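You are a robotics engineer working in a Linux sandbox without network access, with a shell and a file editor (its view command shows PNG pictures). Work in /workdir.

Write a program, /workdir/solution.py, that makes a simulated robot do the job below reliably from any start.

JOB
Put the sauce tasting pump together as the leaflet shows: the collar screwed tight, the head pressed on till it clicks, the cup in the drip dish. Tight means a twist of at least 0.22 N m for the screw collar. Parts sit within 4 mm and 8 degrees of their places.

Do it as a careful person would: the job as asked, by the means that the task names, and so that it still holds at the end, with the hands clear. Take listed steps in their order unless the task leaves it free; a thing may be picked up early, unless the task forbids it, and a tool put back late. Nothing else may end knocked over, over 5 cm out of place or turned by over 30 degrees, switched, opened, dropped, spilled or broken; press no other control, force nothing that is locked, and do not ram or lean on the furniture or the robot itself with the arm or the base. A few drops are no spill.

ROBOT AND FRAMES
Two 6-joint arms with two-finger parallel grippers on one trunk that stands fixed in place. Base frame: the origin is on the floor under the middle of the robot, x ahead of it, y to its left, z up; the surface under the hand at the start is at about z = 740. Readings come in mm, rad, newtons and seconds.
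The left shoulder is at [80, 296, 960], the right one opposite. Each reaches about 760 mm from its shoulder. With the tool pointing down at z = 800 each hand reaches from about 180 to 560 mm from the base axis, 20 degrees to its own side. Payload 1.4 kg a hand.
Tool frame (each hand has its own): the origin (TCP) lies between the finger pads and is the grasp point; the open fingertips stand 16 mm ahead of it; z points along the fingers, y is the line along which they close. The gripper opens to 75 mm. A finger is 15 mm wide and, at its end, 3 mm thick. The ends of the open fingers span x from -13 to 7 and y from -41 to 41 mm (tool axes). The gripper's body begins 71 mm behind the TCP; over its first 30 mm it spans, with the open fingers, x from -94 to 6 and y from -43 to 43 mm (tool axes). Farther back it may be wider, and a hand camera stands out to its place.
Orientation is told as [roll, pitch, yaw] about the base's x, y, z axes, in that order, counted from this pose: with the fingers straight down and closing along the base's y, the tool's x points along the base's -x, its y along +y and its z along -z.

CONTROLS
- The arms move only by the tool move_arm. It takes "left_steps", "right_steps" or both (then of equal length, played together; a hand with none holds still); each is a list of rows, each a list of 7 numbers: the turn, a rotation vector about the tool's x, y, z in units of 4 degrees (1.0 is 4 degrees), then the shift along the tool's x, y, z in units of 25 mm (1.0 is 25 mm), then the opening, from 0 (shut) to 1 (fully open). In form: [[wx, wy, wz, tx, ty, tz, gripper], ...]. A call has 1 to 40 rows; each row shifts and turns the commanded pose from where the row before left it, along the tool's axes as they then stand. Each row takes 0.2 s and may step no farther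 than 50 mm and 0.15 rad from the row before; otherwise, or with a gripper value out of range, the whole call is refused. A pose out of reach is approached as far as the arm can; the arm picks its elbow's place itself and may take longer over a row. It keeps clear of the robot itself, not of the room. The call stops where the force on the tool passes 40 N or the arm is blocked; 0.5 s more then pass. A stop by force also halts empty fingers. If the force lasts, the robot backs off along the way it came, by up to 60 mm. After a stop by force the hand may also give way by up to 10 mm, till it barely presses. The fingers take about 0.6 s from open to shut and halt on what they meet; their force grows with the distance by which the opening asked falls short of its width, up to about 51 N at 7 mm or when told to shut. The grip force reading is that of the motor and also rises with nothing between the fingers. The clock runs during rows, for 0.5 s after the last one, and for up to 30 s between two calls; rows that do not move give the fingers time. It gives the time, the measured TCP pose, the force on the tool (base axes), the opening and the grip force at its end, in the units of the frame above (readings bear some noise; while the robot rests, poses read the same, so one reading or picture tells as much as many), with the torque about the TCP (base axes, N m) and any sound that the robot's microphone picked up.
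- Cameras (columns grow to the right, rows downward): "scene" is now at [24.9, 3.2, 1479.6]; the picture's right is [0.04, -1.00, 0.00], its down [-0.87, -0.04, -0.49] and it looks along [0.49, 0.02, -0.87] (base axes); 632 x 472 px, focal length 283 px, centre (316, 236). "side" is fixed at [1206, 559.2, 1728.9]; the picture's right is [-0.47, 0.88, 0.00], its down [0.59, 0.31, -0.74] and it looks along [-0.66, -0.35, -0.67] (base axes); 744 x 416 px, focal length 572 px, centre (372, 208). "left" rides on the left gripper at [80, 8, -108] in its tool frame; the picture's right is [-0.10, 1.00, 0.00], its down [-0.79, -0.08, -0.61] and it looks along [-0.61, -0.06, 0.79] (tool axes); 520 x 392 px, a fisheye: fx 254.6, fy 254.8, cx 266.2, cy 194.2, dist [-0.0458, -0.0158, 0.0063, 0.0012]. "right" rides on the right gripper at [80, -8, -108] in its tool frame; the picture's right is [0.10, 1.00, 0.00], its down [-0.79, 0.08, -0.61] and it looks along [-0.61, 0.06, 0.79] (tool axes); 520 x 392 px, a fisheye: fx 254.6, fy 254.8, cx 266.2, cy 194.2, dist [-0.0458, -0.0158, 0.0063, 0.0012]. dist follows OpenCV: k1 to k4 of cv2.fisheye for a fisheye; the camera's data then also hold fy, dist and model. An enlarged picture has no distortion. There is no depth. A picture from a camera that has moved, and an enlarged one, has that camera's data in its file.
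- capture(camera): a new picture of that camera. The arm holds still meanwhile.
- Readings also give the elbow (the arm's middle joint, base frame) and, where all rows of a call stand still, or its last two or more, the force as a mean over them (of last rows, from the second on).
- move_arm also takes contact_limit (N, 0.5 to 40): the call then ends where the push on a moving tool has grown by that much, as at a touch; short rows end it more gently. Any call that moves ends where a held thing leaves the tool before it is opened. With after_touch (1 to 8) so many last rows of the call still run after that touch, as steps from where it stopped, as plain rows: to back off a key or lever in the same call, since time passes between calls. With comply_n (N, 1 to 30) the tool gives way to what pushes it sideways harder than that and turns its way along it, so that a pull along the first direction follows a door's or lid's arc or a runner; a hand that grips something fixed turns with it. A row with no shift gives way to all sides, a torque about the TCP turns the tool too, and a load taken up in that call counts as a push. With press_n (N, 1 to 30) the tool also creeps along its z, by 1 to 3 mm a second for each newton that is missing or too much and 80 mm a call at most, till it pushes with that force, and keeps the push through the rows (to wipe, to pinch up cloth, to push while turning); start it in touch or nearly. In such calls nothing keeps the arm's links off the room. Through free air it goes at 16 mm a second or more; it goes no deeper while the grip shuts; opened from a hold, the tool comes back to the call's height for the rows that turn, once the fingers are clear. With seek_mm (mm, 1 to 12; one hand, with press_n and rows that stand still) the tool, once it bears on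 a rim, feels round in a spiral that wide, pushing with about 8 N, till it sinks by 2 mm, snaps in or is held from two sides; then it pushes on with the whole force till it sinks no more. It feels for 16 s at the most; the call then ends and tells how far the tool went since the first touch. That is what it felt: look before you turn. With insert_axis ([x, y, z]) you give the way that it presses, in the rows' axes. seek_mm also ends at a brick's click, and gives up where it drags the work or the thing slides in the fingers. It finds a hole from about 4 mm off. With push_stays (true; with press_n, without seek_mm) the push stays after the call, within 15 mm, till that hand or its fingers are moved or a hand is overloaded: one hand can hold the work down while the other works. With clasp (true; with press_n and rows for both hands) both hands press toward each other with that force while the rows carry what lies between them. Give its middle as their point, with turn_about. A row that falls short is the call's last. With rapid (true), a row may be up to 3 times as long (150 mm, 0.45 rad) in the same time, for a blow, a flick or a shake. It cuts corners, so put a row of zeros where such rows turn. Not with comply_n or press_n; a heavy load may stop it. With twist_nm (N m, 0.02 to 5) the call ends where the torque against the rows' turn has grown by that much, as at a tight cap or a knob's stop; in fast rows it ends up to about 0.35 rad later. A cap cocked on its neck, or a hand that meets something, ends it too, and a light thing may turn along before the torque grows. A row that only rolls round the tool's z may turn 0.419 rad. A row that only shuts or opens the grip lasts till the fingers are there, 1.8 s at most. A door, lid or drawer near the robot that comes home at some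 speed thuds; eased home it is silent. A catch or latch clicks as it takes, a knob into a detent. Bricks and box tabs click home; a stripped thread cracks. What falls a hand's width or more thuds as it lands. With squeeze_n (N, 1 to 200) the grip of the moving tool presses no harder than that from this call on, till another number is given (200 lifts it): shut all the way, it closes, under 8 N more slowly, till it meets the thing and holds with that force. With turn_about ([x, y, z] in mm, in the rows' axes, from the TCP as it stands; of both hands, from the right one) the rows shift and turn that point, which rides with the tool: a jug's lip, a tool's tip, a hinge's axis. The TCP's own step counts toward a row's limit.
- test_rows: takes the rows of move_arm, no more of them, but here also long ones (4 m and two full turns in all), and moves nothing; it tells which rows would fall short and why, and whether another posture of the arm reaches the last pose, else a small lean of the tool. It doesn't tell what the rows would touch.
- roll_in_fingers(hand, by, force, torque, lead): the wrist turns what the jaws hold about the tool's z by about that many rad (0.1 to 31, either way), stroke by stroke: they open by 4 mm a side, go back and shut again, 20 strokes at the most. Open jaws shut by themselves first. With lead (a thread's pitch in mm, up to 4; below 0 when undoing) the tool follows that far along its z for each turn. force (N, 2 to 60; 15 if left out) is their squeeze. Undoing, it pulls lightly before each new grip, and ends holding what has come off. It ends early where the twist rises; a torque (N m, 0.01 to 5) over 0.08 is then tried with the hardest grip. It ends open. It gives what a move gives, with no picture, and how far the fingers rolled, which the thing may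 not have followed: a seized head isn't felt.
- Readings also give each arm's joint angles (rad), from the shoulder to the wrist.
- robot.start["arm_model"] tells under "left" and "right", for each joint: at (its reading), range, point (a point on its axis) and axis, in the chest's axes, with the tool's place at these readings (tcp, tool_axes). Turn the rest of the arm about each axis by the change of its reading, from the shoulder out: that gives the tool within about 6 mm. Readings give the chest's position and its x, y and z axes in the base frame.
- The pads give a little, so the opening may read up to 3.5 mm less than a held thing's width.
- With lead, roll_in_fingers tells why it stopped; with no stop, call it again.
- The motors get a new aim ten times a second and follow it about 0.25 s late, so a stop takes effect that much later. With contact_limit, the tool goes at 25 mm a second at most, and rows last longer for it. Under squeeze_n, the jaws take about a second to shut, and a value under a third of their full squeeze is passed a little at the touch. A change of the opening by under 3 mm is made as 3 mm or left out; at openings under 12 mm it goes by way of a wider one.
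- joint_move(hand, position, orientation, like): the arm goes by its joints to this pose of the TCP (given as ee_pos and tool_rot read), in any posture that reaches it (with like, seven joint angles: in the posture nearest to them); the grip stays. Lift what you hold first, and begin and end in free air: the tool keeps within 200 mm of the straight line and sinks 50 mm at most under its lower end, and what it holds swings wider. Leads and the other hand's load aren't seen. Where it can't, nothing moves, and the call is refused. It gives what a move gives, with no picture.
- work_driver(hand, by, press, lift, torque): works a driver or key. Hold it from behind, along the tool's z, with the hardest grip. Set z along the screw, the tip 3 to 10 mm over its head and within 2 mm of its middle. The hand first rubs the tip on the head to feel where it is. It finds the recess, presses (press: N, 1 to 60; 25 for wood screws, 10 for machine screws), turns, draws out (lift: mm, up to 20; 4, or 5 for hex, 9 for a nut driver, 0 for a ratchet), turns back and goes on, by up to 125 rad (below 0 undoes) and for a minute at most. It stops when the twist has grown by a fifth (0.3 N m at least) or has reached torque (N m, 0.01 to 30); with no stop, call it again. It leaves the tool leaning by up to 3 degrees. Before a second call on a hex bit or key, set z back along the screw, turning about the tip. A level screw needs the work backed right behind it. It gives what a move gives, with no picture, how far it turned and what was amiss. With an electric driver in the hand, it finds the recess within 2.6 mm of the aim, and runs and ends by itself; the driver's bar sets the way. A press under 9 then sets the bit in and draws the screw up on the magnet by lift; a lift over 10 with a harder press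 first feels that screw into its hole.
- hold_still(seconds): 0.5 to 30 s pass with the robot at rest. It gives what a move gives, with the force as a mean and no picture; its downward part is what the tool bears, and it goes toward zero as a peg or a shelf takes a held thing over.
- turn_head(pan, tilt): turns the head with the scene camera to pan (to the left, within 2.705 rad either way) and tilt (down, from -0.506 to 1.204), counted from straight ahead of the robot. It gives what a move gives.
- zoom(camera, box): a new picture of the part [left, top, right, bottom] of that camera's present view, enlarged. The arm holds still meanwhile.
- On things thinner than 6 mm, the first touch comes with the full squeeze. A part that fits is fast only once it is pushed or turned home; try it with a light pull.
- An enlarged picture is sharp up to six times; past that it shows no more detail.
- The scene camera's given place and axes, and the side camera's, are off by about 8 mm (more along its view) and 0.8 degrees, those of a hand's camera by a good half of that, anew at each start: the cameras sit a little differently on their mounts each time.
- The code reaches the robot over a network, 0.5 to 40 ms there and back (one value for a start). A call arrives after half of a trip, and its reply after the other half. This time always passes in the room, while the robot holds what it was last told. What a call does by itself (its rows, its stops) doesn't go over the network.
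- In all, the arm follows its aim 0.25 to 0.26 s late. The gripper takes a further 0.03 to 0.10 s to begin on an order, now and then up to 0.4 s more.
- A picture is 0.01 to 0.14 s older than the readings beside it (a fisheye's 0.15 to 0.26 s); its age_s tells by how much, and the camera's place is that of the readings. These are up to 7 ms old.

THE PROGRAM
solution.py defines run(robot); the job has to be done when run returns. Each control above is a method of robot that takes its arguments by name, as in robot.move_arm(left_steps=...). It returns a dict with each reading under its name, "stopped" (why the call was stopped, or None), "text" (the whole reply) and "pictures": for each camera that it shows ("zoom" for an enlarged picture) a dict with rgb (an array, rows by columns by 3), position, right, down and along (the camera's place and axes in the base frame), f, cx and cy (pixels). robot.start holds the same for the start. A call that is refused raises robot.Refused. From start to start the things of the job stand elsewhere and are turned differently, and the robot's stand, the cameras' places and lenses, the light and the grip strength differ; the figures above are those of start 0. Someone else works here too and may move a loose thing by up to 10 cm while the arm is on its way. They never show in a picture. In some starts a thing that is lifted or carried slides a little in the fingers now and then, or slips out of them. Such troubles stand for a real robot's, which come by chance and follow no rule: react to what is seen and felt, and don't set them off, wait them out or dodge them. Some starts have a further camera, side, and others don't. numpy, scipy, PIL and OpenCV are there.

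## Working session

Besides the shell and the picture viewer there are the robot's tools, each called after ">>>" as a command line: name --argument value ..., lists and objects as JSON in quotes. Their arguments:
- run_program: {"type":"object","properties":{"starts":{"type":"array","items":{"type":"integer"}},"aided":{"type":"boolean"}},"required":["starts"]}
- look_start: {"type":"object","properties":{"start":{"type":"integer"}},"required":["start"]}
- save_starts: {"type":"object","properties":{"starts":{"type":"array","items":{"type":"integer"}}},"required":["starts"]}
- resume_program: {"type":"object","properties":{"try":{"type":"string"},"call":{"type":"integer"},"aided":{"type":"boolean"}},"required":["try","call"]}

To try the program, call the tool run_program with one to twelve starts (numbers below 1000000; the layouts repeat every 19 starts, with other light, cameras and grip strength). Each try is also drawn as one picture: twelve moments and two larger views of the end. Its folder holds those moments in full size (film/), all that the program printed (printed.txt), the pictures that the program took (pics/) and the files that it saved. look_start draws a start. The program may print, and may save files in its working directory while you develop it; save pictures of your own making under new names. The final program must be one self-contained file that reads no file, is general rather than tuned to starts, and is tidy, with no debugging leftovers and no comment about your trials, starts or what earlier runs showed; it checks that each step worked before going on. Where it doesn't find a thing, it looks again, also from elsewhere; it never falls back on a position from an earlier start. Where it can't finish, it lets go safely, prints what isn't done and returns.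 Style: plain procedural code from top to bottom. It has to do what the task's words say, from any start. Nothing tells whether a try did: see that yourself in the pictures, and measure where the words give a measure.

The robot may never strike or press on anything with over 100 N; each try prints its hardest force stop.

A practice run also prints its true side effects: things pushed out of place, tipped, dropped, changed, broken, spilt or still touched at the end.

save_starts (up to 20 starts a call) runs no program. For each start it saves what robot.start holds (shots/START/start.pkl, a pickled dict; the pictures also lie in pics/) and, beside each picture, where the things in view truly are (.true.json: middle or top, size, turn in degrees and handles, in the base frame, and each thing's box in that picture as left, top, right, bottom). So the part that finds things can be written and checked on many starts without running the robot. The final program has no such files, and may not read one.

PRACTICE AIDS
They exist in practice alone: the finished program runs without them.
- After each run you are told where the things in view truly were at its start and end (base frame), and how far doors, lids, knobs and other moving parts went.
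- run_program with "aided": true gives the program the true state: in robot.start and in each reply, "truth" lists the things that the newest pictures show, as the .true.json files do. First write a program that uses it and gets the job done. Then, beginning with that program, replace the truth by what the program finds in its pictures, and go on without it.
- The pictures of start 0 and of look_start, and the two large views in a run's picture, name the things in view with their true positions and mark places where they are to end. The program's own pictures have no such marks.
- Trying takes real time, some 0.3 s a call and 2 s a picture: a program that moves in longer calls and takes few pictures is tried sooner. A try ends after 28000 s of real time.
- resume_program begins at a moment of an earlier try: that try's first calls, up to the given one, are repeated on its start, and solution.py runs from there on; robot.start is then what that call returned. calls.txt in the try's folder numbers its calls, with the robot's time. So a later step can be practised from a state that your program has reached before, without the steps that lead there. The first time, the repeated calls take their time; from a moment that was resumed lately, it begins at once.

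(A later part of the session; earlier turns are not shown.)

```bash
cd /workdir; cat src/h_find.py src/h_plan.py
```

```text
# ---------------------------------------------------------------- finding things

# How a thing can rest, the usual ways first: its direction that points up, and the height of its middle.
RESTS = {
    "leaflet": [(0, 0, 1, 132)], "stand": [(0, 0, 1, 15)], "board": [(0, 0, 1, 8)],
    "head": [(0, 0, 1, 16), (-0.09, 0.95, 0.3, 12.3), (-0.09, -0.95, 0.3, 12.3), (0, 0, -1, 16)],
    "piston": [(0, 0, 1, 33), (1, 0, -0.09, 8.3)],
    "dish": [(0, 0, 1, 8), (0, 0, -1, 8)],
    "collar": [(0, 0, 1, 14), (0, 0, -1, 15), (1, 0, -0.73, 21.8)],
    "jar": [(0, 0, 1, 52), (1, 0, 0, 28), (0, 0, -1, 53)],
    "barrel": [(1, 0, 0.16, 13.5), (0, 0, -1, 56)],
    "cup": [(0, 0, 1, 18), (1, 0, 0.19, 18.7), (0, 0, -1, 18)],
    "spring": [(0, 0, 1, 18), (1, 0, 0, 9)],
    "ball": [(0, 0, 1, 6)],
}
COLOURS = {"head": "red", "piston": "blue", "board": "green", "dish": "dark", "collar": "dark", "barrel": "pale",
           "cup": "pale"}


def rest_poses(name, rest, step):
    """Poses of a thing that rests in this way over the base's origin, turned by steps of so many degrees."""
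    T = shift(z=TABLE + rest[3]) @ inv(axes(MIDDLES[name], [1, 0, 0.01], rest[:3]))
    period = SEATS[name].turn if name in SEATS and abs(rest[2]) == 1 else 360
    return spin("z", np.arange(0, period if period > 15 else 1, step) * DEG) @ T


def colour_mask(view, name):
    """The pixels whose colour suits a thing."""
    r, g, b = np.moveaxis(cv2.GaussianBlur(view.rgb, (0, 0), 1.5).astype(np.float32) + 10, -1, 0)
    masks = {"red": r > 1.5 * np.maximum(g, b), "blue": (b > 1.35 * r) & (b > 1.1 * g),
             "green": (g > 1.25 * r) & (g > 1.08 * b)}
    plain, dark = ~sum(masks.values()).astype(bool), r + g + b < 0.5 * np.percentile(r + g + b, 85)
    masks.update(dark=plain & dark, pale=plain & ~dark)
    if name in COLOURS:
        return masks[COLOURS[name]]
    return cv2.blur((masks["pale"] | masks["green"]).astype(np.float32), (41, 41)) > 0.3


def unexplained(view):
    """The pixels that show neither the robot nor a known thing, though things may lie on flat ones."""
    mask, boxes = np.ones(view.size[::-1], np.uint8), obstacles(room=[])
    for hand in SIDE:
        centres, radii = arm_balls(hand, joints_now(hand), riding_balls(hand))
        boxes += [(shift(*centre), np.full(3, radius), radius) for centre, radius in zip(centres, radii)]
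    for T, half, corner in boxes:
        points = carry(T, np.vstack([ring(z, *half[:2], corner, 0, 0)[::4] for z in (-half[2], half[2])]))
        depth = (points - spot(view.T)) @ view.T[:3, 2] - 20
        front, back = points[depth > 0, None], points[depth <= 0]
        cuts = front + (back - front) * (depth[depth > 0, None] / (depth[depth > 0, None] - depth[depth <= 0]))[..., None]
        if len(front) and hull_distance(T, half, corner, spot(view.T)) > 10:
            outline = cv2.convexHull(project(view, np.vstack([front[:, 0], *cuts])).astype(np.int32))
            cv2.polylines(mask, [outline], True, 0, 7)
            if half[2] > 6 or half[:2].min() < 60:
                cv2.fillConvexPoly(mask, outline, 0)
    return mask


def ground_height(points):
    """How high the board or the stand's plate lifts what lies at these places."""
    height = 0 * points[..., 0]
    for name in {"board", "stand"} & set(state.known):
        T, half, _ = HULLS[name][0]
        height += 2 * half[2] * (np.abs(carry(inv(pose_of(name) @ T), points)[..., :2]) < half[:2]).all(-1)
    return height


def ground_points(view, pixels, height):
    """Where the rays through these pixels are so high over the table."""
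    rays = np.column_stack([(pixels - view.middle) / view.f, np.ones(len(pixels))]) @ view.T[:3, :3].T
    return spot(view.T) + rays * ((TABLE + height - view.T[2, 3]) / np.minimum(rays[:, 2], -0.05))[:, None]


def edge_scores(view, layers, name, T, offsets):
    """How well a thing at T matches the edge layers after each of these shifts."""
    central = shift(*offsets.mean(0)) @ T
    points, tangents = contour(SHAPES[name], spot(inv(central) @ view.T), size_of(name) / 6)
    chosen = np.unique(np.linspace(0, len(points) - 1, 70).astype(int))
    bins = direction_bins(pixels_and_normals(view, central, points[chosen], tangents[chosen])[1])
    moves, score = (offsets @ view.T[:3, :3]).astype(np.float32), 0
    for point, k in zip(carry(inv(view.T) @ T, points[chosen]).astype(np.float32), bins):
        u, v = (((point[i] + moves[:, i]) * view.f / (point[2] + moves[:, 2]) + view.middle[i] + 0.5)
                .astype(int).clip(0, view.size[i] - 1) for i in (0, 1))
        score += layers[k, v, u]
    return score / len(bins)


def guesses(view, name):
    """For each way a thing may rest and be turned, the pose at which it matches the unexplained edges best."""
    free = unexplained(view)
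    layers = np.array([cv2.dilate(layer * free, np.ones((3, 3))) for layer in view.layers])
    size = size_of(name) * view.f / norm(ground_points(view, view.size[None] / 2, 0) - spot(view.T))
    busy = cv2.blur((layers.max(0) > 0.6).astype(np.float32), (int(1.5 * size),) * 2) > 0.08
    likely = cv2.dilate(colour_mask(view, name) * free, np.ones((7, 7))) & busy
    pixels, out = 3 * np.argwhere(likely[::3, ::3])[:, ::-1], []
    for rest in RESTS[name]:
        middles = ground_points(view, pixels, rest[3] + ground_height(ground_points(view, pixels, rest[3])))
        if name in SEATS:
            middles = middles[(np.abs(carry(inv(pose_of("stand")), middles)[:, :2] - [25, -70]) < [265, 570]).all(1)]
        for T in rest_poses(name, rest, 400 / size) if len(middles) else ():
            if name not in ("leaflet", "stand") or T[0, 0] > 0.7:
                offsets = middles - spot(T, *MIDDLES[name])
                score = edge_scores(view, layers, name, T, offsets)
                out.append(Record(score=score.max(), view=view, rest=rest, T=shift(*offsets[score.argmax()]) @ T))
    return out


def rest_allowance(name, T, across):
    """How far off a thing at rest may be; near the board it may lie partly on it."""
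    uneven = name in SEATS and np.ptp(ground_height(spot(T, *MIDDLES[name]) + (size_of(name) + 9) * RADIAL)) > 0
    lean = 5 if uneven and name in ("barrel", "head") else 0.3 if abs(T[2, 2]) > 0.999 else 2
    turn = min(400 / size_of(name), 5)
    return spread(lean, turn, across, 4 if uneven else 0.4, T[:3, :3] @ MIDDLES[name])


def locate(name, views):
    """Looks for a thing all over these views, makes sure of it in a close-up and adds it to what is known."""
    fits, tested = [], []
    for view in views:
        view.T = camera_now(view.camera)
        place_blockers(view)
    ranked = sorted((g for view in views for g in guesses(view, name)), key=lambda g: -g.score)
    for guess in [g for rest in RESTS[name] for g in [g for g in ranked if g.rest == rest][:5]]:
        range_doubt = along((0.006 if "stand" in state.known else 0.025) * (spot(guess.T) - spot(guess.view.T)))
        guess.doubt = rest_allowance(name, guess.T, 3) + spread(0.7, 0, 0, 2) + range_doubt
        fit = sight(guess.view, name, guess.T, guess.doubt)
        u, v = project(guess.view, part_balls(name, fit.T)[:, :3]).astype(int).clip(0, guess.view.size - 1).T
        guess.merit = fit.quality * min(fit.share + 0.3, 1) * min(colour_mask(guess.view, name)[v, u].mean() + 0.4, 1)
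        if guess.merit > good_fit(name) + 0.08:
            fits.append(guess)
    for guess in sorted(fits, key=lambda g: 0.13 * (g.rest != RESTS[name][0]) - g.merit
                        + 0.25 * state.mistaken.count((name, g.rest))):
        if all(norm(spot(guess.T) - place) > 10 for place in tested):
            tested.append(spot(guess.T))
            assume(name, guess.T, rest_allowance(name, guess.T, 10))
            note("located", name, guess.merit, guess.view.camera, middle_of(name), guess.T[2, :3])
            view = photograph(guess.view.camera, middle_of(name), size_of(name) + 20)
            if recognise(view, name, strict=0.08, search=guess.doubt + spread(0.5, 0.5, 2, 1)):
                state.finder[name], state.rest[name] = guess.view.camera, guess.rest
                return
            forget(name)


def missing_parts():
    return [name for name in RESTS if name in SEATS and name not in state.known]


def table_spots():
    return [spot(pose_of("stand"), x, y) for x in (-160, 60) for y in (-130, 130, -400, 400)]


def search_from_head():
    if missing_parts():
        views = [photograph("scene", point, 150) for point in table_spots()]
        for name in missing_parts():
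            locate(name, views)


def search_from_hands(wanted):
    """The hands' cameras go over the table till all parts are found, and more closely for the one wanted now."""
    for distance, slant in ((300, -0.3), (260, 0.4)):
        for point in table_spots():
            hand = "left" if point[1] > pose_of("stand")[1, 3] else "right"
            if wanted in missing_parts() or (missing_parts() and slant < 0):
                with suppress(NoWay):
                    look_from(hand, point, [(slant, 0, -1)], distance, 50)
                    view = photograph(hand, point, 0.55 * distance)
                    for name in missing_parts():
                        locate(name, [view])
                    travel(hand, PARKED)


def check_table(wanted):
    """Looks whether the loose parts still lie where they were, and finds those that do not."""
    park()
    views = [photograph("scene", spot(pose_of("stand"), -30, y), 230) for y in (-250, 250)]
    for name in SEATS:
        if name in state.known and name not in state.fitted and state.finder[name] == "scene":
            view, allowance = views[int(middle_of(name)[1] > pose_of("stand")[1, 3])], nudge_allowance(name, 1.5)
            if not recognise(view, name, allowance, strict=0.12):
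                if recognise(photograph("scene", middle_of(name), size_of(name) + 20), name, allowance) is False:
                    note("gone", name)
                    forget(name)
    search_from_head()
    search_from_hands(wanted)
    if wanted not in state.known:
        raise Trouble(f"the {wanted} is nowhere to be seen")


def turn_head(pan, tilt):
    command("turn_head", pan=pan, tilt=tilt)
    picture = state.robot.capture(camera="scene")["pictures"]["scene"]
    T = axes(picture["position"], picture["right"], picture["along"])
    assume("scene", T, spread(0.6, 0.6, 5, 5) + along(18 * T[:3, 2]))
    if "stand" in state.known:
        recognise(photograph("scene", middle_of("stand"), 160), "stand")


def survey():
    """Finds the stand, the leaflet, the board and the parts, and learns the errors of both arms."""
    park()
    for pan, tilt in ((0, 1.05), (0.3, 0.95), (-0.3, 1.15)):
        turn_head(pan, tilt)
        for name, point in (("stand", (420, 0, TABLE)), ("leaflet", (600, 220, 870)), ("board", (370, 240, TABLE))):
            for radius in (270, 400):
                if name not in state.known:
                    locate(name, [photograph("scene", np.array(point), radius)])
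        if {"stand", "leaflet", "board"} <= set(state.known):
            break
    if "stand" not in state.known:
        raise Trouble("the stand is nowhere to be seen")
    if pan:
        turn_head(0, 1.05)
    search_from_head()
    for hand in SIDE:
        calibrate(hand)


# ---------------------------------------------------------------- choosing how to hold a part

def seat(on, at, entry, turn=15, fall=0.0, sink=5.0, slack=3.5, lean=4.0):
    """Where a part belongs on another.

    The part first meets anything entry mm over the place where it is let go, and drops by fall from there. It is
    lowered till it bears, by up to sink mm too far. It fits again after a turn by so many degrees, and counts as
    seated within slack mm of its height and lean degrees.
    """
    return Record(on=on, at=at, entry=entry, turn=turn, fall=fall, sink=sink, slack=slack, lean=lean * DEG)


SEATS = {
    "jar": seat("stand", shift(z=12), 28, turn=90, slack=4),
    "barrel": seat("jar", shift(z=7.1), 98),
    "ball": seat("barrel", shift(z=58.4), 0, fall=62.6, sink=0, slack=15, lean=90),
    "spring": seat("barrel", shift(z=57.4), 17, fall=37.6, sink=0, slack=12, lean=20),
    "piston": seat("barrel", shift(z=93), 19, slack=5, lean=9),
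    "collar": seat("jar", shift(z=102.7), 65),
    "head": seat("piston", shift(z=53.5), 14, turn=360, lean=6),
    "dish": seat("stand", shift(-73.4, 0, 9.5) @ spin("z", 90 * DEG), 5, turn=180, sink=2, slack=2.2, lean=3),
    "cup": seat("dish", shift(z=3.2), 13, sink=1),
}
# What the cameras go by while a part is set down, if not just by the thing that it goes onto; the plainest first.
LANDMARKS = {"barrel": ("stand", "jar"), "collar": ("piston", "barrel", "jar"), "head": ("collar", "piston"),
             "cup": ("stand", "dish")}
HOVER, LIFT, RELEASE = 16.0, 70.0, 9.0
HOPELESS = 2.5


def grip(width, heights, pad, squeeze, azimuths=range(360), slide=0.0, walls=(0,), give=5, tilt=180, room=20, cost=0.0):
    """A way to hold a part where it is this wide; it reads up to give mm less under the squeeze.

    The pads' point (x, z) goes to a height on its axis or on a wall so far off it, and may slide along flat sides.
    """
    return Record(width=width, heights=heights, pad=(pad[0], 0, pad[1]), squeeze=squeeze, azimuths=list(azimuths),
                  slide=slide, walls=walls, least=max(width - give, 0.6), tilt=tilt, opening=min(width + room, 75),
                  cost=cost, grasps=None)


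GRIPS = {
    "jar": [grip(56, (62, 74), (-3, 4), 30, range(0, 360, 90)), grip(42.5, (96, 99), (-2, 6), 30, room=24, cost=0.3)],
    "barrel": [grip(27, (109, 111.5), (-1, 10), 30, room=17), grip(26.2, (66, 80), (-1, 9), 30, room=17)],
    "ball": [grip(12, (0, 0), (0, 11.5), 10, tilt=40, room=16),
             grip(12, (0, 0), (0.3, 12.5), 10, slide=3, tilt=50, room=10, cost=0.4)],
    "spring": [grip(18, (30, 32), (-2, 8), 10, room=18), grip(18, (27, 31), (0, 11), 10, room=18, cost=0.2)],
    "piston": [grip(11, (50, 58), (-2, 7), 25), grip(11, (32, 45), (0, 12), 25, cost=0.2)],
    "collar": [grip(51.4, (11, 13), (-3, 8), 30)],
    "head": [grip(38, (28, 28), (-2, 8), 40)],
    "dish": [grip(52, (13, 15), (-0.5, 11.5), 15, (0, 180), 17), grip(60, (13, 15), (-0.5, 11.5), 15, (90, 270), 14),
             grip(2, (12, 13), (-0.5, 11.5), 15, (0, 180), 12, (-24.7, 24.7), cost=0.15),
             grip(2, (12, 13), (-0.5, 11.5), 15, (90, 270), 9, (-28.7, 28.7), cost=0.15)],
    "cup": [grip(44, (32, 35), (-2, 7), 4, give=12)],
}


def seat_of(name):
    """A part's pose when it is fitted; the head's spout points to the dish."""
    T = pose_of(SEATS[name].on) @ SEATS[name].at
    return axes(spot(T), -pose_of("stand")[:3, 0], UP) if name == "head" else T


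def turned_copies(name, T):
    """The poses of a part that serve as well as T."""
    copies = T @ spin("z", np.arange(0, 360, SEATS[name].turn) * DEG)
    leans = (0, -0.4, 0.4) if name == "ball" else (0,)
    return np.vstack([copies @ spin("x", a) @ spin("y", b) for a in leans for b in leans])


def release_poses(name):
    return turned_copies(name, shift(z=SEATS[name].fall) @ seat_of(name))


def grasps_of(name, hold, count=8000):
    """Tool poses in a part's frame at which the fingers touch it with their pads only."""
    if hold.grasps is None:
        slides, tilts = rng.uniform(-1, 1, (2, count))
        grasps = (shift(z=rng.uniform(*hold.heights, count)) @ spin("z", rng.choice(hold.azimuths, count) * DEG)
                  @ shift(slides * hold.slide, rng.choice(hold.walls, count)) @ spin("y", tilts * hold.tilt * DEG)
                  @ DOWN @ inv(shift(*hold.pad)))
        balls = hand_balls(hold.width + 6)
        hold.grasps = grasps[distance_to(HULLS[name], carry(grasps, balls[:, :3]), balls[:, 3], 5.0) > 2.3]
    return hold.grasps


def awkwardness(hand, tools, rises, opening, boxes):
    """How near the arm comes to its stops or to touching anything on a vertical line over each tool pose.

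    Zero is ideal, 1 is barely clear, and from HOPELESS on it will not do.
    """
    q, balls = solve_joints(hand, shift(z=np.array(rises))[:, None] @ tools), hand_balls(opening)
    balls[:, 3] += np.clip(-balls[:, 2] / 15, 0, 6)
    cost = np.exp((0.045 - joint_slack(hand, q).min(0)) / 0.08) + (tools[:, 2, 1] / 0.25) ** 2
    good = np.flatnonzero(cost < 1.4)
    good = good[np.argsort(cost[good] > 1, kind="stable")[:600]]
    total = np.full(len(tools), np.inf)
    total[good] = cost[good] + np.exp((0.5 - clearance(hand, q[:, good], balls, boxes, PARKED).min(0)) / 3)
    return total


def drawbacks(name, hand, start, grasps):
    """Counts against grasps whose camera sees the part end on or behind another, and those like one that failed."""
    eyes = spot(grasps @ CAMERA[hand]) - MIDDLES[name]
    cost = 0.5 * np.exp((unit(eyes)[:, 2] - 1) / 0.06)
    lines = carry(start, MIDDLES[name] + eyes[:, None] * np.linspace(0.1, 0.7, 8)[:, None]) + np.outer(np.arange(8), 3 * UP)
    cost += 0.5 * (distance_to(obstacles([name, *state.fitted]), lines, np.zeros(8), 10.0) < 6)
    for failed_name, failed_hand, failed in state.failed:
        if (failed_name, failed_hand) == (name, hand):
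            cost += 0.7 * (((start @ grasps)[:, :3, :3] * failed[:3, :3]).sum((1, 2)) > 2.6)
    return cost


def pick_costs(name, hand, hold, tools, boxes):
    return awkwardness(hand, tools, (5 * (name == "ball"), 12, 30, LIFT), hold.opening, boxes)


def picks(name, start):
    """For each hand and way of holding, the grasps by which a part can be taken from this pose, the easiest first."""
    out, boxes = [], obstacles(moved={name: start})
    for hold in GRIPS[name]:
        for hand in SIDE:
            grasps = grasps_of(name, hold)
            grasps = grasps[np.abs((start @ grasps)[:, 2, 1]) < 0.25]
            costs = pick_costs(name, hand, hold, start @ grasps, boxes)
            grasps, costs = grasps[costs < HOPELESS], costs[costs < HOPELESS]
            costs += hold.cost + drawbacks(name, hand, start, grasps)
            out.append((hand, hold, grasps[np.argsort(costs)], np.sort(costs)))
    return out


def seating_costs(name, hand, hold, tools, entry, boxes):
    """The awkwardness of setting a part down; the head is pressed on, which takes a wrist that stands over it."""
    cost = awkwardness(hand, tools, (0, entry / 2, entry + HOVER), hold.width + RELEASE, boxes)
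    overhang = norm((spot(tools @ inv(FLANGE)) - spot(tools))[:, :2], axis=1)
    return cost + (name == "head") * (tools[:, 2, 3] > TABLE + 100) * (overhang / 130) ** 2


def best_carry(name, choices, goals, entry):
    """The easiest of these picks by which a part gets to one of these goals: a hand, a grasp and the goal; or None.

    Of grasps that are much alike, or differ only by a turn about a round part, only the easiest is tried.
    """
    best, least, boxes = None, np.inf, obstacles([name])
    for hand, hold, grasps, costs in choices:
        untried = (joint_slack(hand, solve_joints(hand, goals[:, None] @ grasps)) > 0.045).any(0)
        traits = grasps[:, 2 * (len(goals) > 4):3] * [25, 25, 25, 0.6]
        for k in np.flatnonzero(untried):
            if untried[k] and costs[k] < least:
                untried &= norm(traits - traits[k], axis=(1, 2)) > 1
                placing = seating_costs(name, hand, hold, goals @ grasps[k], entry, boxes)
                if placing.min() < 1.5 and costs[k] + placing.min() < least:
                    least = costs[k] + placing.min()
                    best = Record(hand=hand, hold=hold, grasp=grasps[k], goal=goals[placing.argmin()], cost=least)
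    return best


def free_places(name, rests, count=3000):
    """Poses in which a part rests in these ways on a free stretch of the table, the upright and the roomy ones first."""
    x, y, _ = carry(pose_of("stand"), rng.uniform([-170, -400, 0], [60, 430, 0], (count, 3))).T
    rests = np.array([rest_poses(name, rest, 360)[0] for rest in rests if rest[2] != -1])
    places = shift(x, y) @ spin("z", rng.uniform(0, 2 * np.pi, count)) @ rng.choice(rests, count)
    balls = part_balls(name, EYE)
    room = distance_to(obstacles([name]), carry(places, balls[:, :3]), balls[:, 3], 45.0)
    order = np.argsort(np.abs(x - 370) / 10 + rng.normal(0, 8, count) - room - 10 * places[:, 2, 2])
    return places[order[room[order] > 12]]


def plan_carry(name):
    """A carry straight to the part's seat, or else to a place on the table from which there is an easier one."""
    choices, entry = picks(name, pose_of(name)), SEATS[name].entry
    direct, detours = best_carry(name, choices, release_poses(name), entry), []
    if direct and direct.cost < 1.4:
        return direct, True
    for place in free_places(name, RESTS[name])[:500]:
        first = best_carry(name, choices, turned_copies(name, place), 15)
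        if first:
            second = best_carry(name, picks(name, place), release_poses(name), entry)
            detours.append((first.cost + (second.cost if second else 10), first))
        if sum(cost < 10 for cost, _ in detours) > 3 or len(detours) > 60:
            break
    cost, first = min(detours, key=lambda detour: detour[0], default=(np.inf, None))
    if direct and direct.cost < cost + 0.3:
        return direct, True
    if not first:
        state.mistaken.append((name, state.rest.get(name)))
        forget(name)
        raise Trouble(f"no hand can get at the {name}")
    return first, False
```

```bash
cd /workdir; cat src/i_hand.py
```

```text
# ---------------------------------------------------------------- taking and setting down

def nudge_allowance(name, across):
    """How a standing thing may have been shifted and turned since it was seen."""
    return spread(across / 7, across / 2, across, across / 7, middle_of(name) - spot(pose_of(name)))


def slip_allowance(name):
    """How a held part may have slid in the fingers since it was seen."""
    root = lever(spot(state.known[name]) - [0, 0, 8]) * [1 * DEG, 4 * DEG, 2 * DEG, 2, 0.5, 2]
    return root @ root.T


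def still_held(name):
    """Whether the fingers are still apart and their camera sees the part between them."""
    hand = state.held[name]
    if state.width[hand] < state.hold.least - 1:
        return False
    view = photograph(hand, middle_of(name), size_of(name) + 15)
    return recognise(view, name, slip_allowance(name)) or recognise(view, name, 9 * slip_allowance(name))


def look_about(hand, name):
    """Takes a wide view of what stands round a part, which also tells the hand where it is."""
    view = photograph(hand, middle_of(name), 130)
    for other in sorted(standing_things(), key=lambda other: -size_of(other)):
        if other not in (name, "leaflet", *state.fitted) and norm(middle_of(other) - middle_of(name)) < size_of(other) + 90:
            recognise(view, other, nudge_allowance(other, 1.0 if other in SEATS else 0.3), strict=0.08)


def close_on(name, plan):
    """Closes the fingers on a part by the planned grasp, looking at it on the way down."""
    hand, state.hold = plan.hand, plan.hold
    set_fingers(hand, plan.hold.opening)
    travel(OTHER[hand], PARKED)
    travel(hand, solve_joints(hand, shift(z=LIFT) @ pose_of(name) @ plan.grasp))
    look_about(hand, name)
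    for height in (LIFT, 35, 14):
        reach(hand, shift(z=height) @ pose_of(name) @ plan.grasp, 1.0)
        view = photograph(hand, middle_of(name), size_of(name) + 10 + height / 3)
        if recognise(view, name, nudge_allowance(name, height / 20), strict=-0.06 * (height < LIFT)) is False:
            if not over_seat(name):
                point = middle_of(name)
                state.mistaken.append((name, state.rest.get(name)))
                forget(name)
                locate(name, [photograph(hand, point, 130)])
            raise Trouble(f"the {name} is not where it was")
        if pick_costs(name, hand, plan.hold, (pose_of(name) @ plan.grasp)[None], obstacles()) > 2 * HOPELESS:
            raise Trouble(f"the fingers have no room at the {name}")
    reach(hand, shift(z=12) @ pose_of(name) @ plan.grasp)
    missing = lower(hand, pose_of(name) @ plan.grasp)
    note("take: missing", missing, "lag", lag(hand)[3:])
    if missing > 4:
        raise Trouble(f"the fingers do not get down to the {name}")
    recognise(photograph(hand, middle_of(name), size_of(name) + 10), name)
    set_fingers(hand, 0, plan.hold.squeeze)
    note("width", state.width[hand], "force", state.reply[hand + "_grip_force"])
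    if not plan.hold.least < state.width[hand] < plan.hold.width + 3:
        raise Trouble(f"the fingers missed the {name}")
    held = inv(tool_now(hand)) @ pose_of(name)
    note("grasp off", motion_between(EYE, held @ plan.grasp) / ([DEG] * 3 + [1] * 3))
    state.held[name] = hand
    assume(name, shift(y=-spot(held @ plan.grasp)[1]) @ held, np.zeros((6, 6)))
    loosen(name, slip_allowance(name) + spread(1.5, 1.5, 0.3, 0.3, [0, 0, 8] - spot(held)))


def over_seat(name):
    return name in state.known and norm((middle_of(name) - spot(seat_of(name), *MIDDLES[name]))[:2]) < 25


def lift_clear(name):
    """Lifts a held part clear of the table, or of its seat."""
    to_hover = seat_of(name)[2, 3] + SEATS[name].fall + SEATS[name].entry + HOVER - pose_of(name)[2, 3]
    rise(state.held[name], max(to_hover if over_seat(name) else TABLE + LIFT + 20 - middle_of(name)[2], 5))


def loosen_grip(hand):
    set_fingers(hand, max(state.width[hand] + RELEASE, state.hold.width + RELEASE - 1, 14))


def let_go(name):
    hand, T = state.held[name], pose_of(name)
    relax(hand)
    loosen_grip(hand)
    forget(name)
    assume(name, T, spread(2, 2, 2, 2, T[:3, :3] @ MIDDLES[name]))
    withdraw(hand, 50)


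def easiest_goal(name, goals, entry):
    """The one of these poses to which the hand can bring its part most easily as it holds it now."""
    hand = state.held[name]
    costs = seating_costs(name, hand, state.hold, goals @ inv(state.known[name]), entry, obstacles())
    note("goal cost", costs.min())
    if costs.min() > HOPELESS:
        raise Trouble(f"the {name} lies badly in the fingers")
    return goals[costs.argmin()]


def set_down(name, places):
    """Puts a held part on the table at one of these places."""
    hand, goal = state.held[name], easiest_goal(name, places, 15)
    travel(hand, solve_joints(hand, shift(z=30) @ goal @ inv(state.known[name])))
    if not still_held(name):
        raise Trouble(f"the {name} slipped away")
    reach(hand, shift(z=9) @ goal @ inv(state.known[name]))
    lower(hand, shift(z=-4) @ goal @ inv(state.known[name]))
    let_go(name)
    state.finder[name] = "scene"
    if not recognise(photograph(hand, middle_of(name), size_of(name) + 25), name, nudge_allowance(name, 4)):
        forget(name)


def fetch(name):
    """Gets a part into a hand that can fit it, by way of another place on the table if need be."""
    for _ in range(4):
        if over_seat(name):
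            park()
        else:
            check_table(name)
        plan, direct = plan_carry(name)
        note("plan", plan.hand, direct, plan.cost, plan.hold.width, np.degrees(np.arccos(-(pose_of(name) @ plan.grasp)[2, 2])))
        state.failed.append((name, plan.hand, pose_of(name) @ plan.grasp))
        close_on(name, plan)
        lift_clear(name)
        if not still_held(name):
            raise Trouble(f"the {name} slipped away")
        if direct:
            return
        set_down(name, turned_copies(name, plan.goal))
    raise Trouble(f"the {name} cannot be turned to suit its seat")


# ---------------------------------------------------------------- fitting

def watch(name, cameras, point):
    """Measures by sight how a held part stands to the things that it goes onto."""
    seen, marks = set(), LANDMARKS.get(name, [SEATS[name].on])
    for camera in cameras:
        view = photograph(camera, point, 70)
        for thing in (*marks, name):
            allowance = slip_allowance(name) if thing == name else nudge_allowance(thing, 0.5)
            if thing in seen:
                recognise(view, thing)
            elif recognise(view, thing, allowance):
                seen.add(thing)
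            elif thing in (marks[0], name) and recognise(view, thing, 16 * allowance, strict=0.05):
                seen.add(thing)
    return name in seen and len(seen) > 1


def tool_over_seat(name, turn, height):
    """The tool's pose that holds a part so high over its place of release; the collar starts over the piston's stem."""
    T = shift(z=SEATS[name].fall + height) @ seat_of(name) @ turn
    if name == "collar" and height > 20:
        T[:2, 3] = spot(pose_of("piston"), z=66)[:2]
    return T @ inv(state.known[name])


def post_observer(name, turn, point):
    """Brings the free hand's camera to where it sees a point from the side. Returns the cameras that look on."""
    hand = state.held[name]
    own = unit((point - spot(camera_now(hand))) * [1, 1, 0])
    directions = carry(spin("z", np.radians([55, 90, 125, -55, -90, -125])), [own - 0.5 * UP])[:, 0]
    coming = [solve_joints(hand, tool_over_seat(name, turn, h)) for h in (SEATS[name].entry / 2, -25 * (name == "head"))]
    with suppress(NoWay):
        look_from(OTHER[hand], point, directions, 170, 20, coming)
        return hand, OTHER[hand]
    return hand, "scene"


def press_head():
    """Pushes the head straight down till it clicks; the soft arm pushes the harder the farther its aim is ahead."""
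    hand = state.held["head"]
    set_fingers(hand, 0, 199)
    start = tool_now(hand)
    while not state.clicked and -lag(hand)[5] < 120 and state.reply[hand + "_contact_force"][2] < 36:
        motion, trail = 0.9 * way_to(hand, shift(z=tool_now(hand)[2, 3] - start[2, 3]) @ start), lag(hand)
        shove(hand, motion + 5 * (trail / -trail[5] if -trail[5] > 14 else np.r_[0, 0, 0, -UP]))
    note("press", lag(hand)[3:], state.reply[hand + "_contact_force"], state.clicked)
    for _ in range(8):
        if norm(lag(hand)[3:]) > 5:
            shove(hand, -0.6 * lag(hand))
    if not state.clicked:
        raise Trouble("the head does not click")


def line_up(name, turn, cameras, point, heights):
    """Holds a part at these heights in turn till both cameras see it right over its seat."""
    hand = state.held[name]
    for k, height in enumerate(heights):
        reach(hand, tool_over_seat(name, turn, height), 0.5)
        if not watch(name, cameras, point):
            raise Trouble(f"the {name} cannot be lined up with the {SEATS[name].on}")
        off = motion_between(pose_of(name), tool_over_seat(name, turn, height) @ state.known[name])
        note("off", off / ([DEG] * 3 + [1] * 3))
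        if k and norm(off[3:5]) < 0.7 and norm(off[:3]) < 2 * DEG:
            break
    reach(hand, tool_over_seat(name, turn, heights[-1] - 1), 0.4)


def fit_part(name):
    """Brings a held part over its seat, lines it up by sight, lowers it till it bears and lets go."""
    hand, place = state.held[name], SEATS[name]
    if name == "collar":
        assume("piston", seat_of("piston"), spread(2, 2, 1, 1.5))
    turn = inv(shift(z=place.fall) @ seat_of(name)) @ easiest_goal(name, release_poses(name), place.entry)
    travel(OTHER[hand], PARKED)
    travel(hand, solve_joints(hand, tool_over_seat(name, turn, place.entry + HOVER)))
    if not still_held(name):
        raise Trouble(f"the {name} slipped away")
    mouth = spot(seat_of(name)) + (place.fall + place.entry) * UP
    cameras = post_observer(name, turn, mouth + 10 * UP)
    line_up(name, turn, cameras, mouth + 10 * UP, place.entry + np.array([HOVER, 7, 5, 5, 5]))
    if name == "collar":
        if lower(hand, tool_over_seat(name, turn, 21)) > 1:
            raise Trouble("the collar does not pass over the piston's stem")
        line_up(name, turn, cameras, spot(seat_of(name), z=15), (14, 11, 11))
    lower(hand, tool_over_seat(name, turn, -place.sink))
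    note("fit: lag", lag(hand)[3:])
    watch(name, cameras, mouth if place.fall or name == "head" else mouth - 0.3 * place.entry * UP)
    off = motion_between(shift(z=place.fall) @ seat_of(name) @ turn, pose_of(name))
    note("fit: off", off / ([DEG] * 3 + [1] * 3))
    if off[5] > {"head": 12.5, "ball": 6, "spring": 10}.get(name, place.slack + 1) or norm(off[3:5]) > 7:
        raise Trouble(f"the {name} is stuck short of its seat")
    if name == "head":
        press_head()
    let_go(name)


def inspect(name, *others):
    """Looks at a fitted part and at what it sits on from two sides, or down the barrel. Returns whether it is there."""
    base, sightings, sunk = "collar" if name == "head" else SEATS[name].on, 0, SEATS[name].fall > 0
    loosen(base, nudge_allowance(base, 3 if sunk else 0.7))
    for attempt, hand in enumerate([*SIDE] * 2):
        point = spot(pose_of(base), z=105) if sunk or name == "barrel" else middle_of(name)
        direction = (0, 0, -1) if sunk else (0.7 - 0.25 * attempt * (attempt > 1), -0.7 * SIDE[hand], -0.7)
        with suppress(NoWay):
            if sunk:
                travel(OTHER[hand], PARKED)
            look_from(hand, point, [direction], 150 if sunk else 190)
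            view = photograph(hand, point, 35 if sunk else 60 if name == "barrel" else 85)
            recognise(view, base)
            if sunk:
                assume(name, seat_of(name), spread(2, 30, 1.2, 1.5))
                sightings += bool(recognise(view, name, strict=0.3 if name == "ball" else 0.08))
            else:
                sightings += bool(recognise(view, name) or recognise(view, name, spread(5, 5, 4, 8)))
            for other in others:
                recognise(view, other)
        if sightings == 2 - sunk:
            break
    return sightings > 0


def is_seated(name):
    """Whether a part is seen to sit right; the head is on once it has clicked."""
    if name in state.held or not over_seat(name):
        return False
    if name == "head" and state.clicked:
        return True
    if not inspect(name):
        forget(name)
        return False
    off, place = inv(seat_of(name)) @ pose_of(name), SEATS[name]
    note("in seat", motion_between(EYE, off) / ([DEG] * 3 + [1] * 3))
    return (name != "head" and abs(spot(off, *MIDDLES[name])[2] - MIDDLES[name][2]) < place.slack
            and norm(spot(off)[:2]) < (2 + 0.5 * state.tries if name == "collar" else 7) and off[2, 2] > np.cos(place.lean))


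def straight_pose(name):
    """Where a fitted part would stand in the very middle of its seat, the head upright with its spout to the dish."""
    T = pose_of(name)
    if name == "head":
        return axes(np.r_[spot(pose_of("collar"))[:2], T[2, 3]], -pose_of("stand")[:3, 0], UP)
    height = 100 if name == "barrel" else 0
    return shift(*(spot(seat_of(name), z=height) - spot(T, z=height))[:2]) @ T


def straighten(name):
    """Slides the barrel or the cup to the middle of its seat, or sets the head straight."""
    limit = {"barrel": 1.2, "cup": 2.4, "head": 2.0}[name]
    for attempt in range(4):
        loosen(name, nudge_allowance(name, 2) + spread(2 * (name == "head"), 0, 0, 0))
        if not inspect(name):
            raise Trouble(f"the {name} is no longer in its place")
        goal = straight_pose(name)
        off = motion_between(pose_of(name), goal)
        note("misplaced", name, off / ([DEG] * 3 + [1] * 3))
        if max(norm(off[3:]), norm(off[:3]) / (2 * DEG)) < limit * (1 + 0.25 * attempt):
            return
        plan = best_carry(name, picks(name, pose_of(name)), goal[None], 0)
        if not plan:
            raise Trouble(f"no hand can set the {name} straight")
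        close_on(name, plan)
        reach(plan.hand, straight_pose(name) @ inv(state.known[name]), 0.4)
        let_go(name)
    raise Trouble(f"the {name} does not stay straight")
```

```bash
cd /workdir; cat src/j_screw.py src/k_job.py src/z_debug.py; cat cmp.sh sum.sh
```

```text
# ---------------------------------------------------------------- screwing the collar down

SCREWED_DOWN = 93.7
TIGHT = 0.42
WRIST_STIFFNESS = 0.17


def best_stroke():
    """A hand and its poses about the collar, a degree apart, for the longest easy clockwise stroke."""
    best, collar = Record(score=-np.inf), shift(*spot(pose_of("collar")))
    for hand in SIDE:
        for tilt in np.arange(-45, 60, 7.5):
            grasps = spin("z", -np.arange(360) * DEG) @ shift(z=9) @ spin("y", tilt * DEG) @ DOWN @ shift(4, 0, -8)
            easy = awkwardness(hand, collar @ grasps[::5], (-4, 20), 72, obstacles()) < 0.8
            runs = [np.cumprod(np.roll(easy, -k)).sum() for k in range(len(easy))]
            length = min(5 * max(runs) - 5, 180)
            if length > 30 and length - 1.5 * abs(tilt) > best.score:
                grasps = np.roll(grasps, -5 * np.argmax(runs), 0)[:length + 1]
                best = Record(score=length - 1.5 * abs(tilt), hand=hand, grasps=grasps)
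    if best.score == -np.inf:
        raise Trouble("no hand can turn the collar")
    return best.hand, best.grasps


def follow(hand, tools):
    play(hand, links(hand, as_read(hand, solve_joints(hand, tools)))[-1])


def twist(hand):
    """The clockwise twist on the tool in N m, by the torque reading and by the give of the wrist."""
    return np.array([state.reply[hand + "_wrist_torque"][2], -WRIST_STIFFNESS * lag(hand)[2] / DEG])


def thread_left():
    return spot(pose_of("collar"))[2] - seat_of("jar")[2, 3] - SCREWED_DOWN


def turn_stroke(hand, tools, idle):
    """Turns the held collar through these poses. Returns True once the twist is TIGHT over that of idle turning."""
    done, step = 0, 5
    while done < len(tools) - 1:
        ahead = np.arange(done, min(done + step, len(tools) - 1), 6) + 6
        ahead = np.minimum(ahead, min(done + step, len(tools) - 1))
        follow(hand, tools[ahead])
        done, extra = ahead[-1], twist(hand) - np.median(idle, 0)
        TRACE.append(f"{done}:{extra[0]:.2f}/{extra[1]:.2f}")
        if extra.mean() > TIGHT and extra.min() > 0.8 * TIGHT:
            return True
        if state.width[hand] < 48.5:
            raise Trouble("the fingers slid off the collar")
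        if extra.mean() < 0.12:
            idle.append(twist(hand))
        step = 2 if extra.mean() > 0.12 else 30 if thread_left() > 3 else 6
    return False


def screw_collar():
    """Turns the collar down stroke by stroke till it is tight."""
    hand, grasps = best_stroke()
    idle = [np.full(2, 0.08)]
    travel(OTHER[hand], PARKED)
    set_fingers(hand, 75)
    travel(hand, solve_joints(hand, shift(*spot(pose_of("collar"), z=20)) @ grasps[0]), 15)
    for _ in range(1600 // len(grasps)):
        reach(hand, shift(*spot(pose_of("collar"))) @ grasps[0], 1.5)
        view = photograph(hand, spot(pose_of("collar")), 60)
        recognise(view, "jar", spread(0.2, 1, 0.5, 0.05))
        if not (recognise(view, "collar", spread(0.3, 0.1, 0.7, 1.2)) or recognise(view, "collar", spread(3, 0.1, 3, 3))):
            raise Trouble("the collar is not on the jar")
        tools = shift(*spot(pose_of("collar"))) @ grasps
        reach(hand, tools[0])
        set_fingers(hand, 0, 40)
        TRACE.clear()
        tight = turn_stroke(hand, shift(z=-3) @ tools, idle)
        note("left", thread_left(), " ".join(TRACE[-12:]))
        relax(hand)
        set_fingers(hand, 75)
        if tight:
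            withdraw(hand, 50)
            for name in ("jar", "barrel", "piston", "collar"):
                loosen(name, nudge_allowance(name, 1.5))
            if not inspect("collar", "piston") or thread_left() > 3:
                raise Trouble("the collar binds before it is down")
            note("thread left", thread_left())
            return
        follow(hand, tools[::-6])
    raise Trouble("the collar does not get tight")


# ---------------------------------------------------------------- the job

def recover():
    """After a mishap: takes the push out of the arms, lifts a part that is still held, and frees the empty hands."""
    for name, hand in list(state.held.items()):
        with suppress(Trouble):
            relax(hand)
            if name in state.fitted or (name == "head" and state.clicked):
                let_go(name)
            elif still_held(name):
                lift_clear(name)
            else:
                fell_on_seat = over_seat(name)
                forget(name)
                if fell_on_seat:
                    assume(name, seat_of(name), spread(3, 3, 3, 5))
    for hand in SIDE:
        if hand not in state.held.values():
            with suppress(Trouble):
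                relax(hand)
                if state.squeezing[hand]:
                    loosen_grip(hand)
                if norm(joints_now(hand) - PARKED) > 0.2:
                    withdraw(hand, 50)


def insist(step, *arguments):
    """Carries out a step, and again after a mishap."""
    for tries_left in reversed(range(14 if step is install else 4)):
        try:
            return step(*arguments)
        except Trouble as trouble:
            note("TROUBLE", trouble)
            recover()
            if not tries_left:
                raise


def put_aside(name):
    set_down(name, np.vstack([turned_copies(name, place) for place in free_places(name, RESTS[name][:1])[:300]]))


def install(name):
    """Gets a part from wherever it is into its seat, and sees that it sits there."""
    state.tries += 1
    if name in state.held and state.tries % 3 == 0:
        put_aside(name)
    if not is_seated(name):
        if name not in state.held:
            fetch(name)
        fit_part(name)
        if not is_seated(name):
            raise Trouble(f"the {name} does not sit right")
    state.fitted.append(name)
    state.tries = 0
    if name in ("jar", "barrel", "dish", "cup"):
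        settle_upright(name, seat_of(name)[2, 3])


def begin(robot):
    state.robot, state.lenses = robot, robot.start["pictures"]
    state.known, state.doubt = {}, np.zeros((SLOTS["leaflet"][-1] + 1,) * 2)
    state.joints, state.width, state.aim, state.grip = {}, {}, {}, {hand: 1.0 for hand in SIDE}
    state.rest, state.mistaken = {}, []
    state.squeezing = {hand: False for hand in SIDE}
    state.held, state.finder, state.fitted, state.failed, state.clicked, state.tries = {}, {}, [], [], False, 0
    for hand in SIDE:
        assume(hand, ERROR_MEANS.copy(), np.diag(ERROR_SIZES ** 2))
    take_reply(robot.start)


STEPS = [("the look round", survey),
         ("the jar in the stand", install, "jar"),
         ("the barrel in the jar", install, "barrel"),
         ("the ball in the barrel", install, "ball"),
         ("the spring in the barrel", install, "spring"),
         ("the piston in the barrel", install, "piston"),
         ("the barrel in the middle of the jar", straighten, "barrel"),
         ("the collar on the jar", install, "collar"),
         ("the collar screwed tight", screw_collar),
         ("the head clicked on", install, "head"),
         ("the head upright", straighten, "head"),
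         ("the dish in its frame", install, "dish"),
         ("the cup in the dish", install, "cup"),
         ("the spout over the cup", straighten, "head"),
         ("the cup in the middle of the dish", straighten, "cup")]


def run(robot):
    begin(robot)
    for k, (label, step, *arguments) in enumerate(STEPS):
        try:
            insist(step, *arguments)
        except Exception as trouble:
            note("FAILED", traceback.format_exc())
            print(f"Not done: {label} ({trouble})")
            if step is not straighten:
                print("Not begun:", "; ".join(later[0] for later in STEPS[k + 1:]) or "nothing")
                break
    for release in (put_aside, let_go):
        for name in list(state.held):
            with suppress(Trouble):
                release(name)
    with suppress(Trouble):
        park()


import pickle, time, traceback
np.set_printoptions(precision=2, suppress=True, linewidth=170)
LOG = []
NAMES = {"square pump jar": "jar", "pump barrel": "barrel", "valve ball": "ball", "pump spring": "spring", "pump piston": "piston",
         "screw collar": "collar", "pump head": "head", "drip dish": "dish", "tasting cup": "cup", "pump stand": "stand",
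         "drying board": "board", "pump leaflet": "leaflet"}
def truth_pose(t):
    n = NAMES[t["name"]]; c = np.array(t["centre"]); yaw = t["yaw"] * DEG; tilt = t["tilt"] * DEG
    if n == "stand": return shift(c[0], c[1], 740) @ spin("z", yaw + 90 * DEG) @ shift(33)
    if n == "board": return shift(c[0], c[1], 740) @ spin("z", yaw + 90 * DEG)
    if n == "leaflet": return shift(c[0], c[1], 740) @ spin("z", yaw + 90 * DEG) @ shift(-92)
    if n == "ball": return shift(*c)
    if n == "head": return shift(*c) @ spin("z", yaw - 90 * DEG) @ shift(-28.3, 0, -16)
    if tilt > 0.8: return shift(*c) @ spin("z", yaw - 90 * DEG) @ spin("y", tilt) @ shift(z=-t["size"][2] / 2)
    return shift(*c) @ spin("z", yaw) @ shift(z=-t["size"][2] / 2)
def draw(view, items, scale=1, gamma=0.8):
    im = cv2.resize((255 * (view.rgb / 255.) ** gamma).astype(np.uint8), None, fx=scale, fy=scale, interpolation=cv2.INTER_CUBIC)
    for name, T, *col in items:
        for u in project(view, carry(T, visible_edges(view, name, T)[0])):
            cv2.circle(im, tuple(int(round(((a + .5) * scale - .5) * 16)) for a in u), 13, col[0] if col else (255, 0, 255), -1, cv2.LINE_AA, 4)
    return im
import copy
def snapshot():
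    d={k:copy.deepcopy(v) for k,v in vars(state).items() if k not in("robot","reply","lenses","hold")}; d["hold"]=Record(**{**vars(getattr(state,"hold",Record())),"grasps":None})
    d["reply"]={a:b for a,b in state.reply.items() if a not in("pictures","truth")}; d["doubt"]=d["doubt"].astype(np.float64)
    return d
def restore(d):
    state.squeezing={h:False for h in SIDE}; state.clicked=False; state.rest={}; state.mistaken=[]
    for k,v in d.items(): setattr(state,k,copy.deepcopy(v))
VERBOSE=True
def report(view,name,T,cov,fit):
    m=motion_between(T,fit.T); m[3:]=spot(fit.T,*MIDDLES.get(name,(0,0,0)))-spot(T,*MIDDLES.get(name,(0,0,0)))
    if LOG: LOG[-1].setdefault("fits",[]).append((name,T,fit.T,fit.quality))
    if VERBOSE: out(f"      #{len(LOG)-1} {view.camera[0]} {name} q{fit.quality:.2f} sh{fit.share:.2f} s{surprise(T,cov,fit.T):.0f} d{np.round(m[:3]/DEG,1)}{np.round(m[3:],1)}")
class Spy:
    def __init__(self, robot): self.r = robot; self.start = robot.start; self.Refused = robot.Refused; self.calls = 0; self.truth = {NAMES[t['name']]: t for t in robot.start.get('truth', []) if t['name'] in NAMES}
    def __getattr__(self, name):
        def f(**k):
            r = getattr(self.r, name)(**k); self.calls += 1
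            for t in r.get("truth", []):
                if t["name"] in NAMES: self.truth[NAMES[t["name"]]] = t
            if name == "zoom":
                p = r["pictures"]["zoom"]
                LOG.append(dict(camera=k["camera"], call=self.calls, pic={a: b for a, b in p.items() if a != "rgb"}, truth=r.get("truth"), state=snapshot()))
            elif r.get("stopped") or "out of reach" in r["text"] or "heard" in r["text"]:
                out("   !!", self.calls, name, r.get("stopped"), [l for l in r["text"].split("\n") if "reach" in l or "heard" in l])
            return r
        return f
MARKS=[]
OUT=[]
def out(*a): OUT.append(" ".join(map(str,a)))
def note(*a):
    if a[0] in("TROUBLE",): print("   ",state.robot.calls if hasattr(state,"robot") else "",*a)
    out("   ",*[round(float(x),2) if isinstance(x,(float,np.floating)) else x for x in a])
def mark(label):
    MARKS.append(dict(label=label,call=state.robot.calls,t=state.reply["t"],state=snapshot(),lenses={c:{**l,"rgb":np.zeros(l["rgb"].shape[:2]+(0,))} for c,l in state.lenses.items()},truth=dict(state.robot.truth)))
    out(f"== {label} at call {state.robot.calls} t {state.reply['t']:.0f}")
def resume(robot):
    import glob
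    for f in sorted(glob.glob("/workdir/runs/*/marks.pkl"))[::-1]:
        for m in pickle.load(open(f,"rb")):
            if abs(m["t"]-robot.start["t"])<1.5 and norm(np.subtract(m["state"]["reply"]["left_ee_pos"],robot.start["left_ee_pos"]))<1.5 and norm(np.subtract(m["state"]["reply"]["right_ee_pos"],robot.start["right_ee_pos"]))<1.5:
                restore(m["state"]); state.robot=robot; state.lenses=m["lenses"]; robot.calls=m["call"]; robot.truth={**m["truth"],**robot.truth}; take_reply(dict(robot.start,stopped=None))
                out("resumed",f,m["label"]); return m["label"]
    raise SystemExit(f"no mark for t={robot.start['t']}")
def save():
    open("out.txt","w").write("\n".join(OUT)+"\n"); pickle.dump(LOG, open("log.pkl", "wb")); pickle.dump(MARKS, open("marks.pkl", "wb"))
def against_truth():
    out("   off truth:",{n:np.round(middle_of(n)-spot(truth_pose(t),*MIDDLES[n])).tolist() for n,t in state.robot.truth.items() if n in state.known and n!="leaflet"})
def resume_log(robot, run):
    l=[l for l in pickle.load(open(f"/workdir/runs/{run}/log.pkl","rb")) if l["state"]["reply"]["t"]<=robot.start["t"]+.01][-1]
    restore(l["state"]); state.robot=robot; state.lenses=pickle.load(open("/workdir/runs/018_start0/marks.pkl","rb"))[0]["lenses"]; state.aim={}; take_reply(dict(robot.start,stopped=None))
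TRACE=[]
# compact view of a step: cmp.sh run step [lines]
awk -v s="^== $2 " '$0~s{f=1;print;next} /^==/{f=0} f' runs/$1/out.txt | grep -vE "^  File|\^\^|#[0-9]+ s " | sed 's/  */ /g; s/\[ /[/g' | cut -c1-150 | head -${3:-40}
for d in "$@"; do echo "### $d"; grep -vE "^      #|^    off |located .* scene|  File|\^\^|goal cost|width|grasp off|fit: lag" runs/$d/out.txt | sed 's/  */ /g; s/\[ /[/g; s/ at call / @/' | awk '/^==/{printf "\n"} {printf "%s |",substr($0,1,170)}'; echo; done
```

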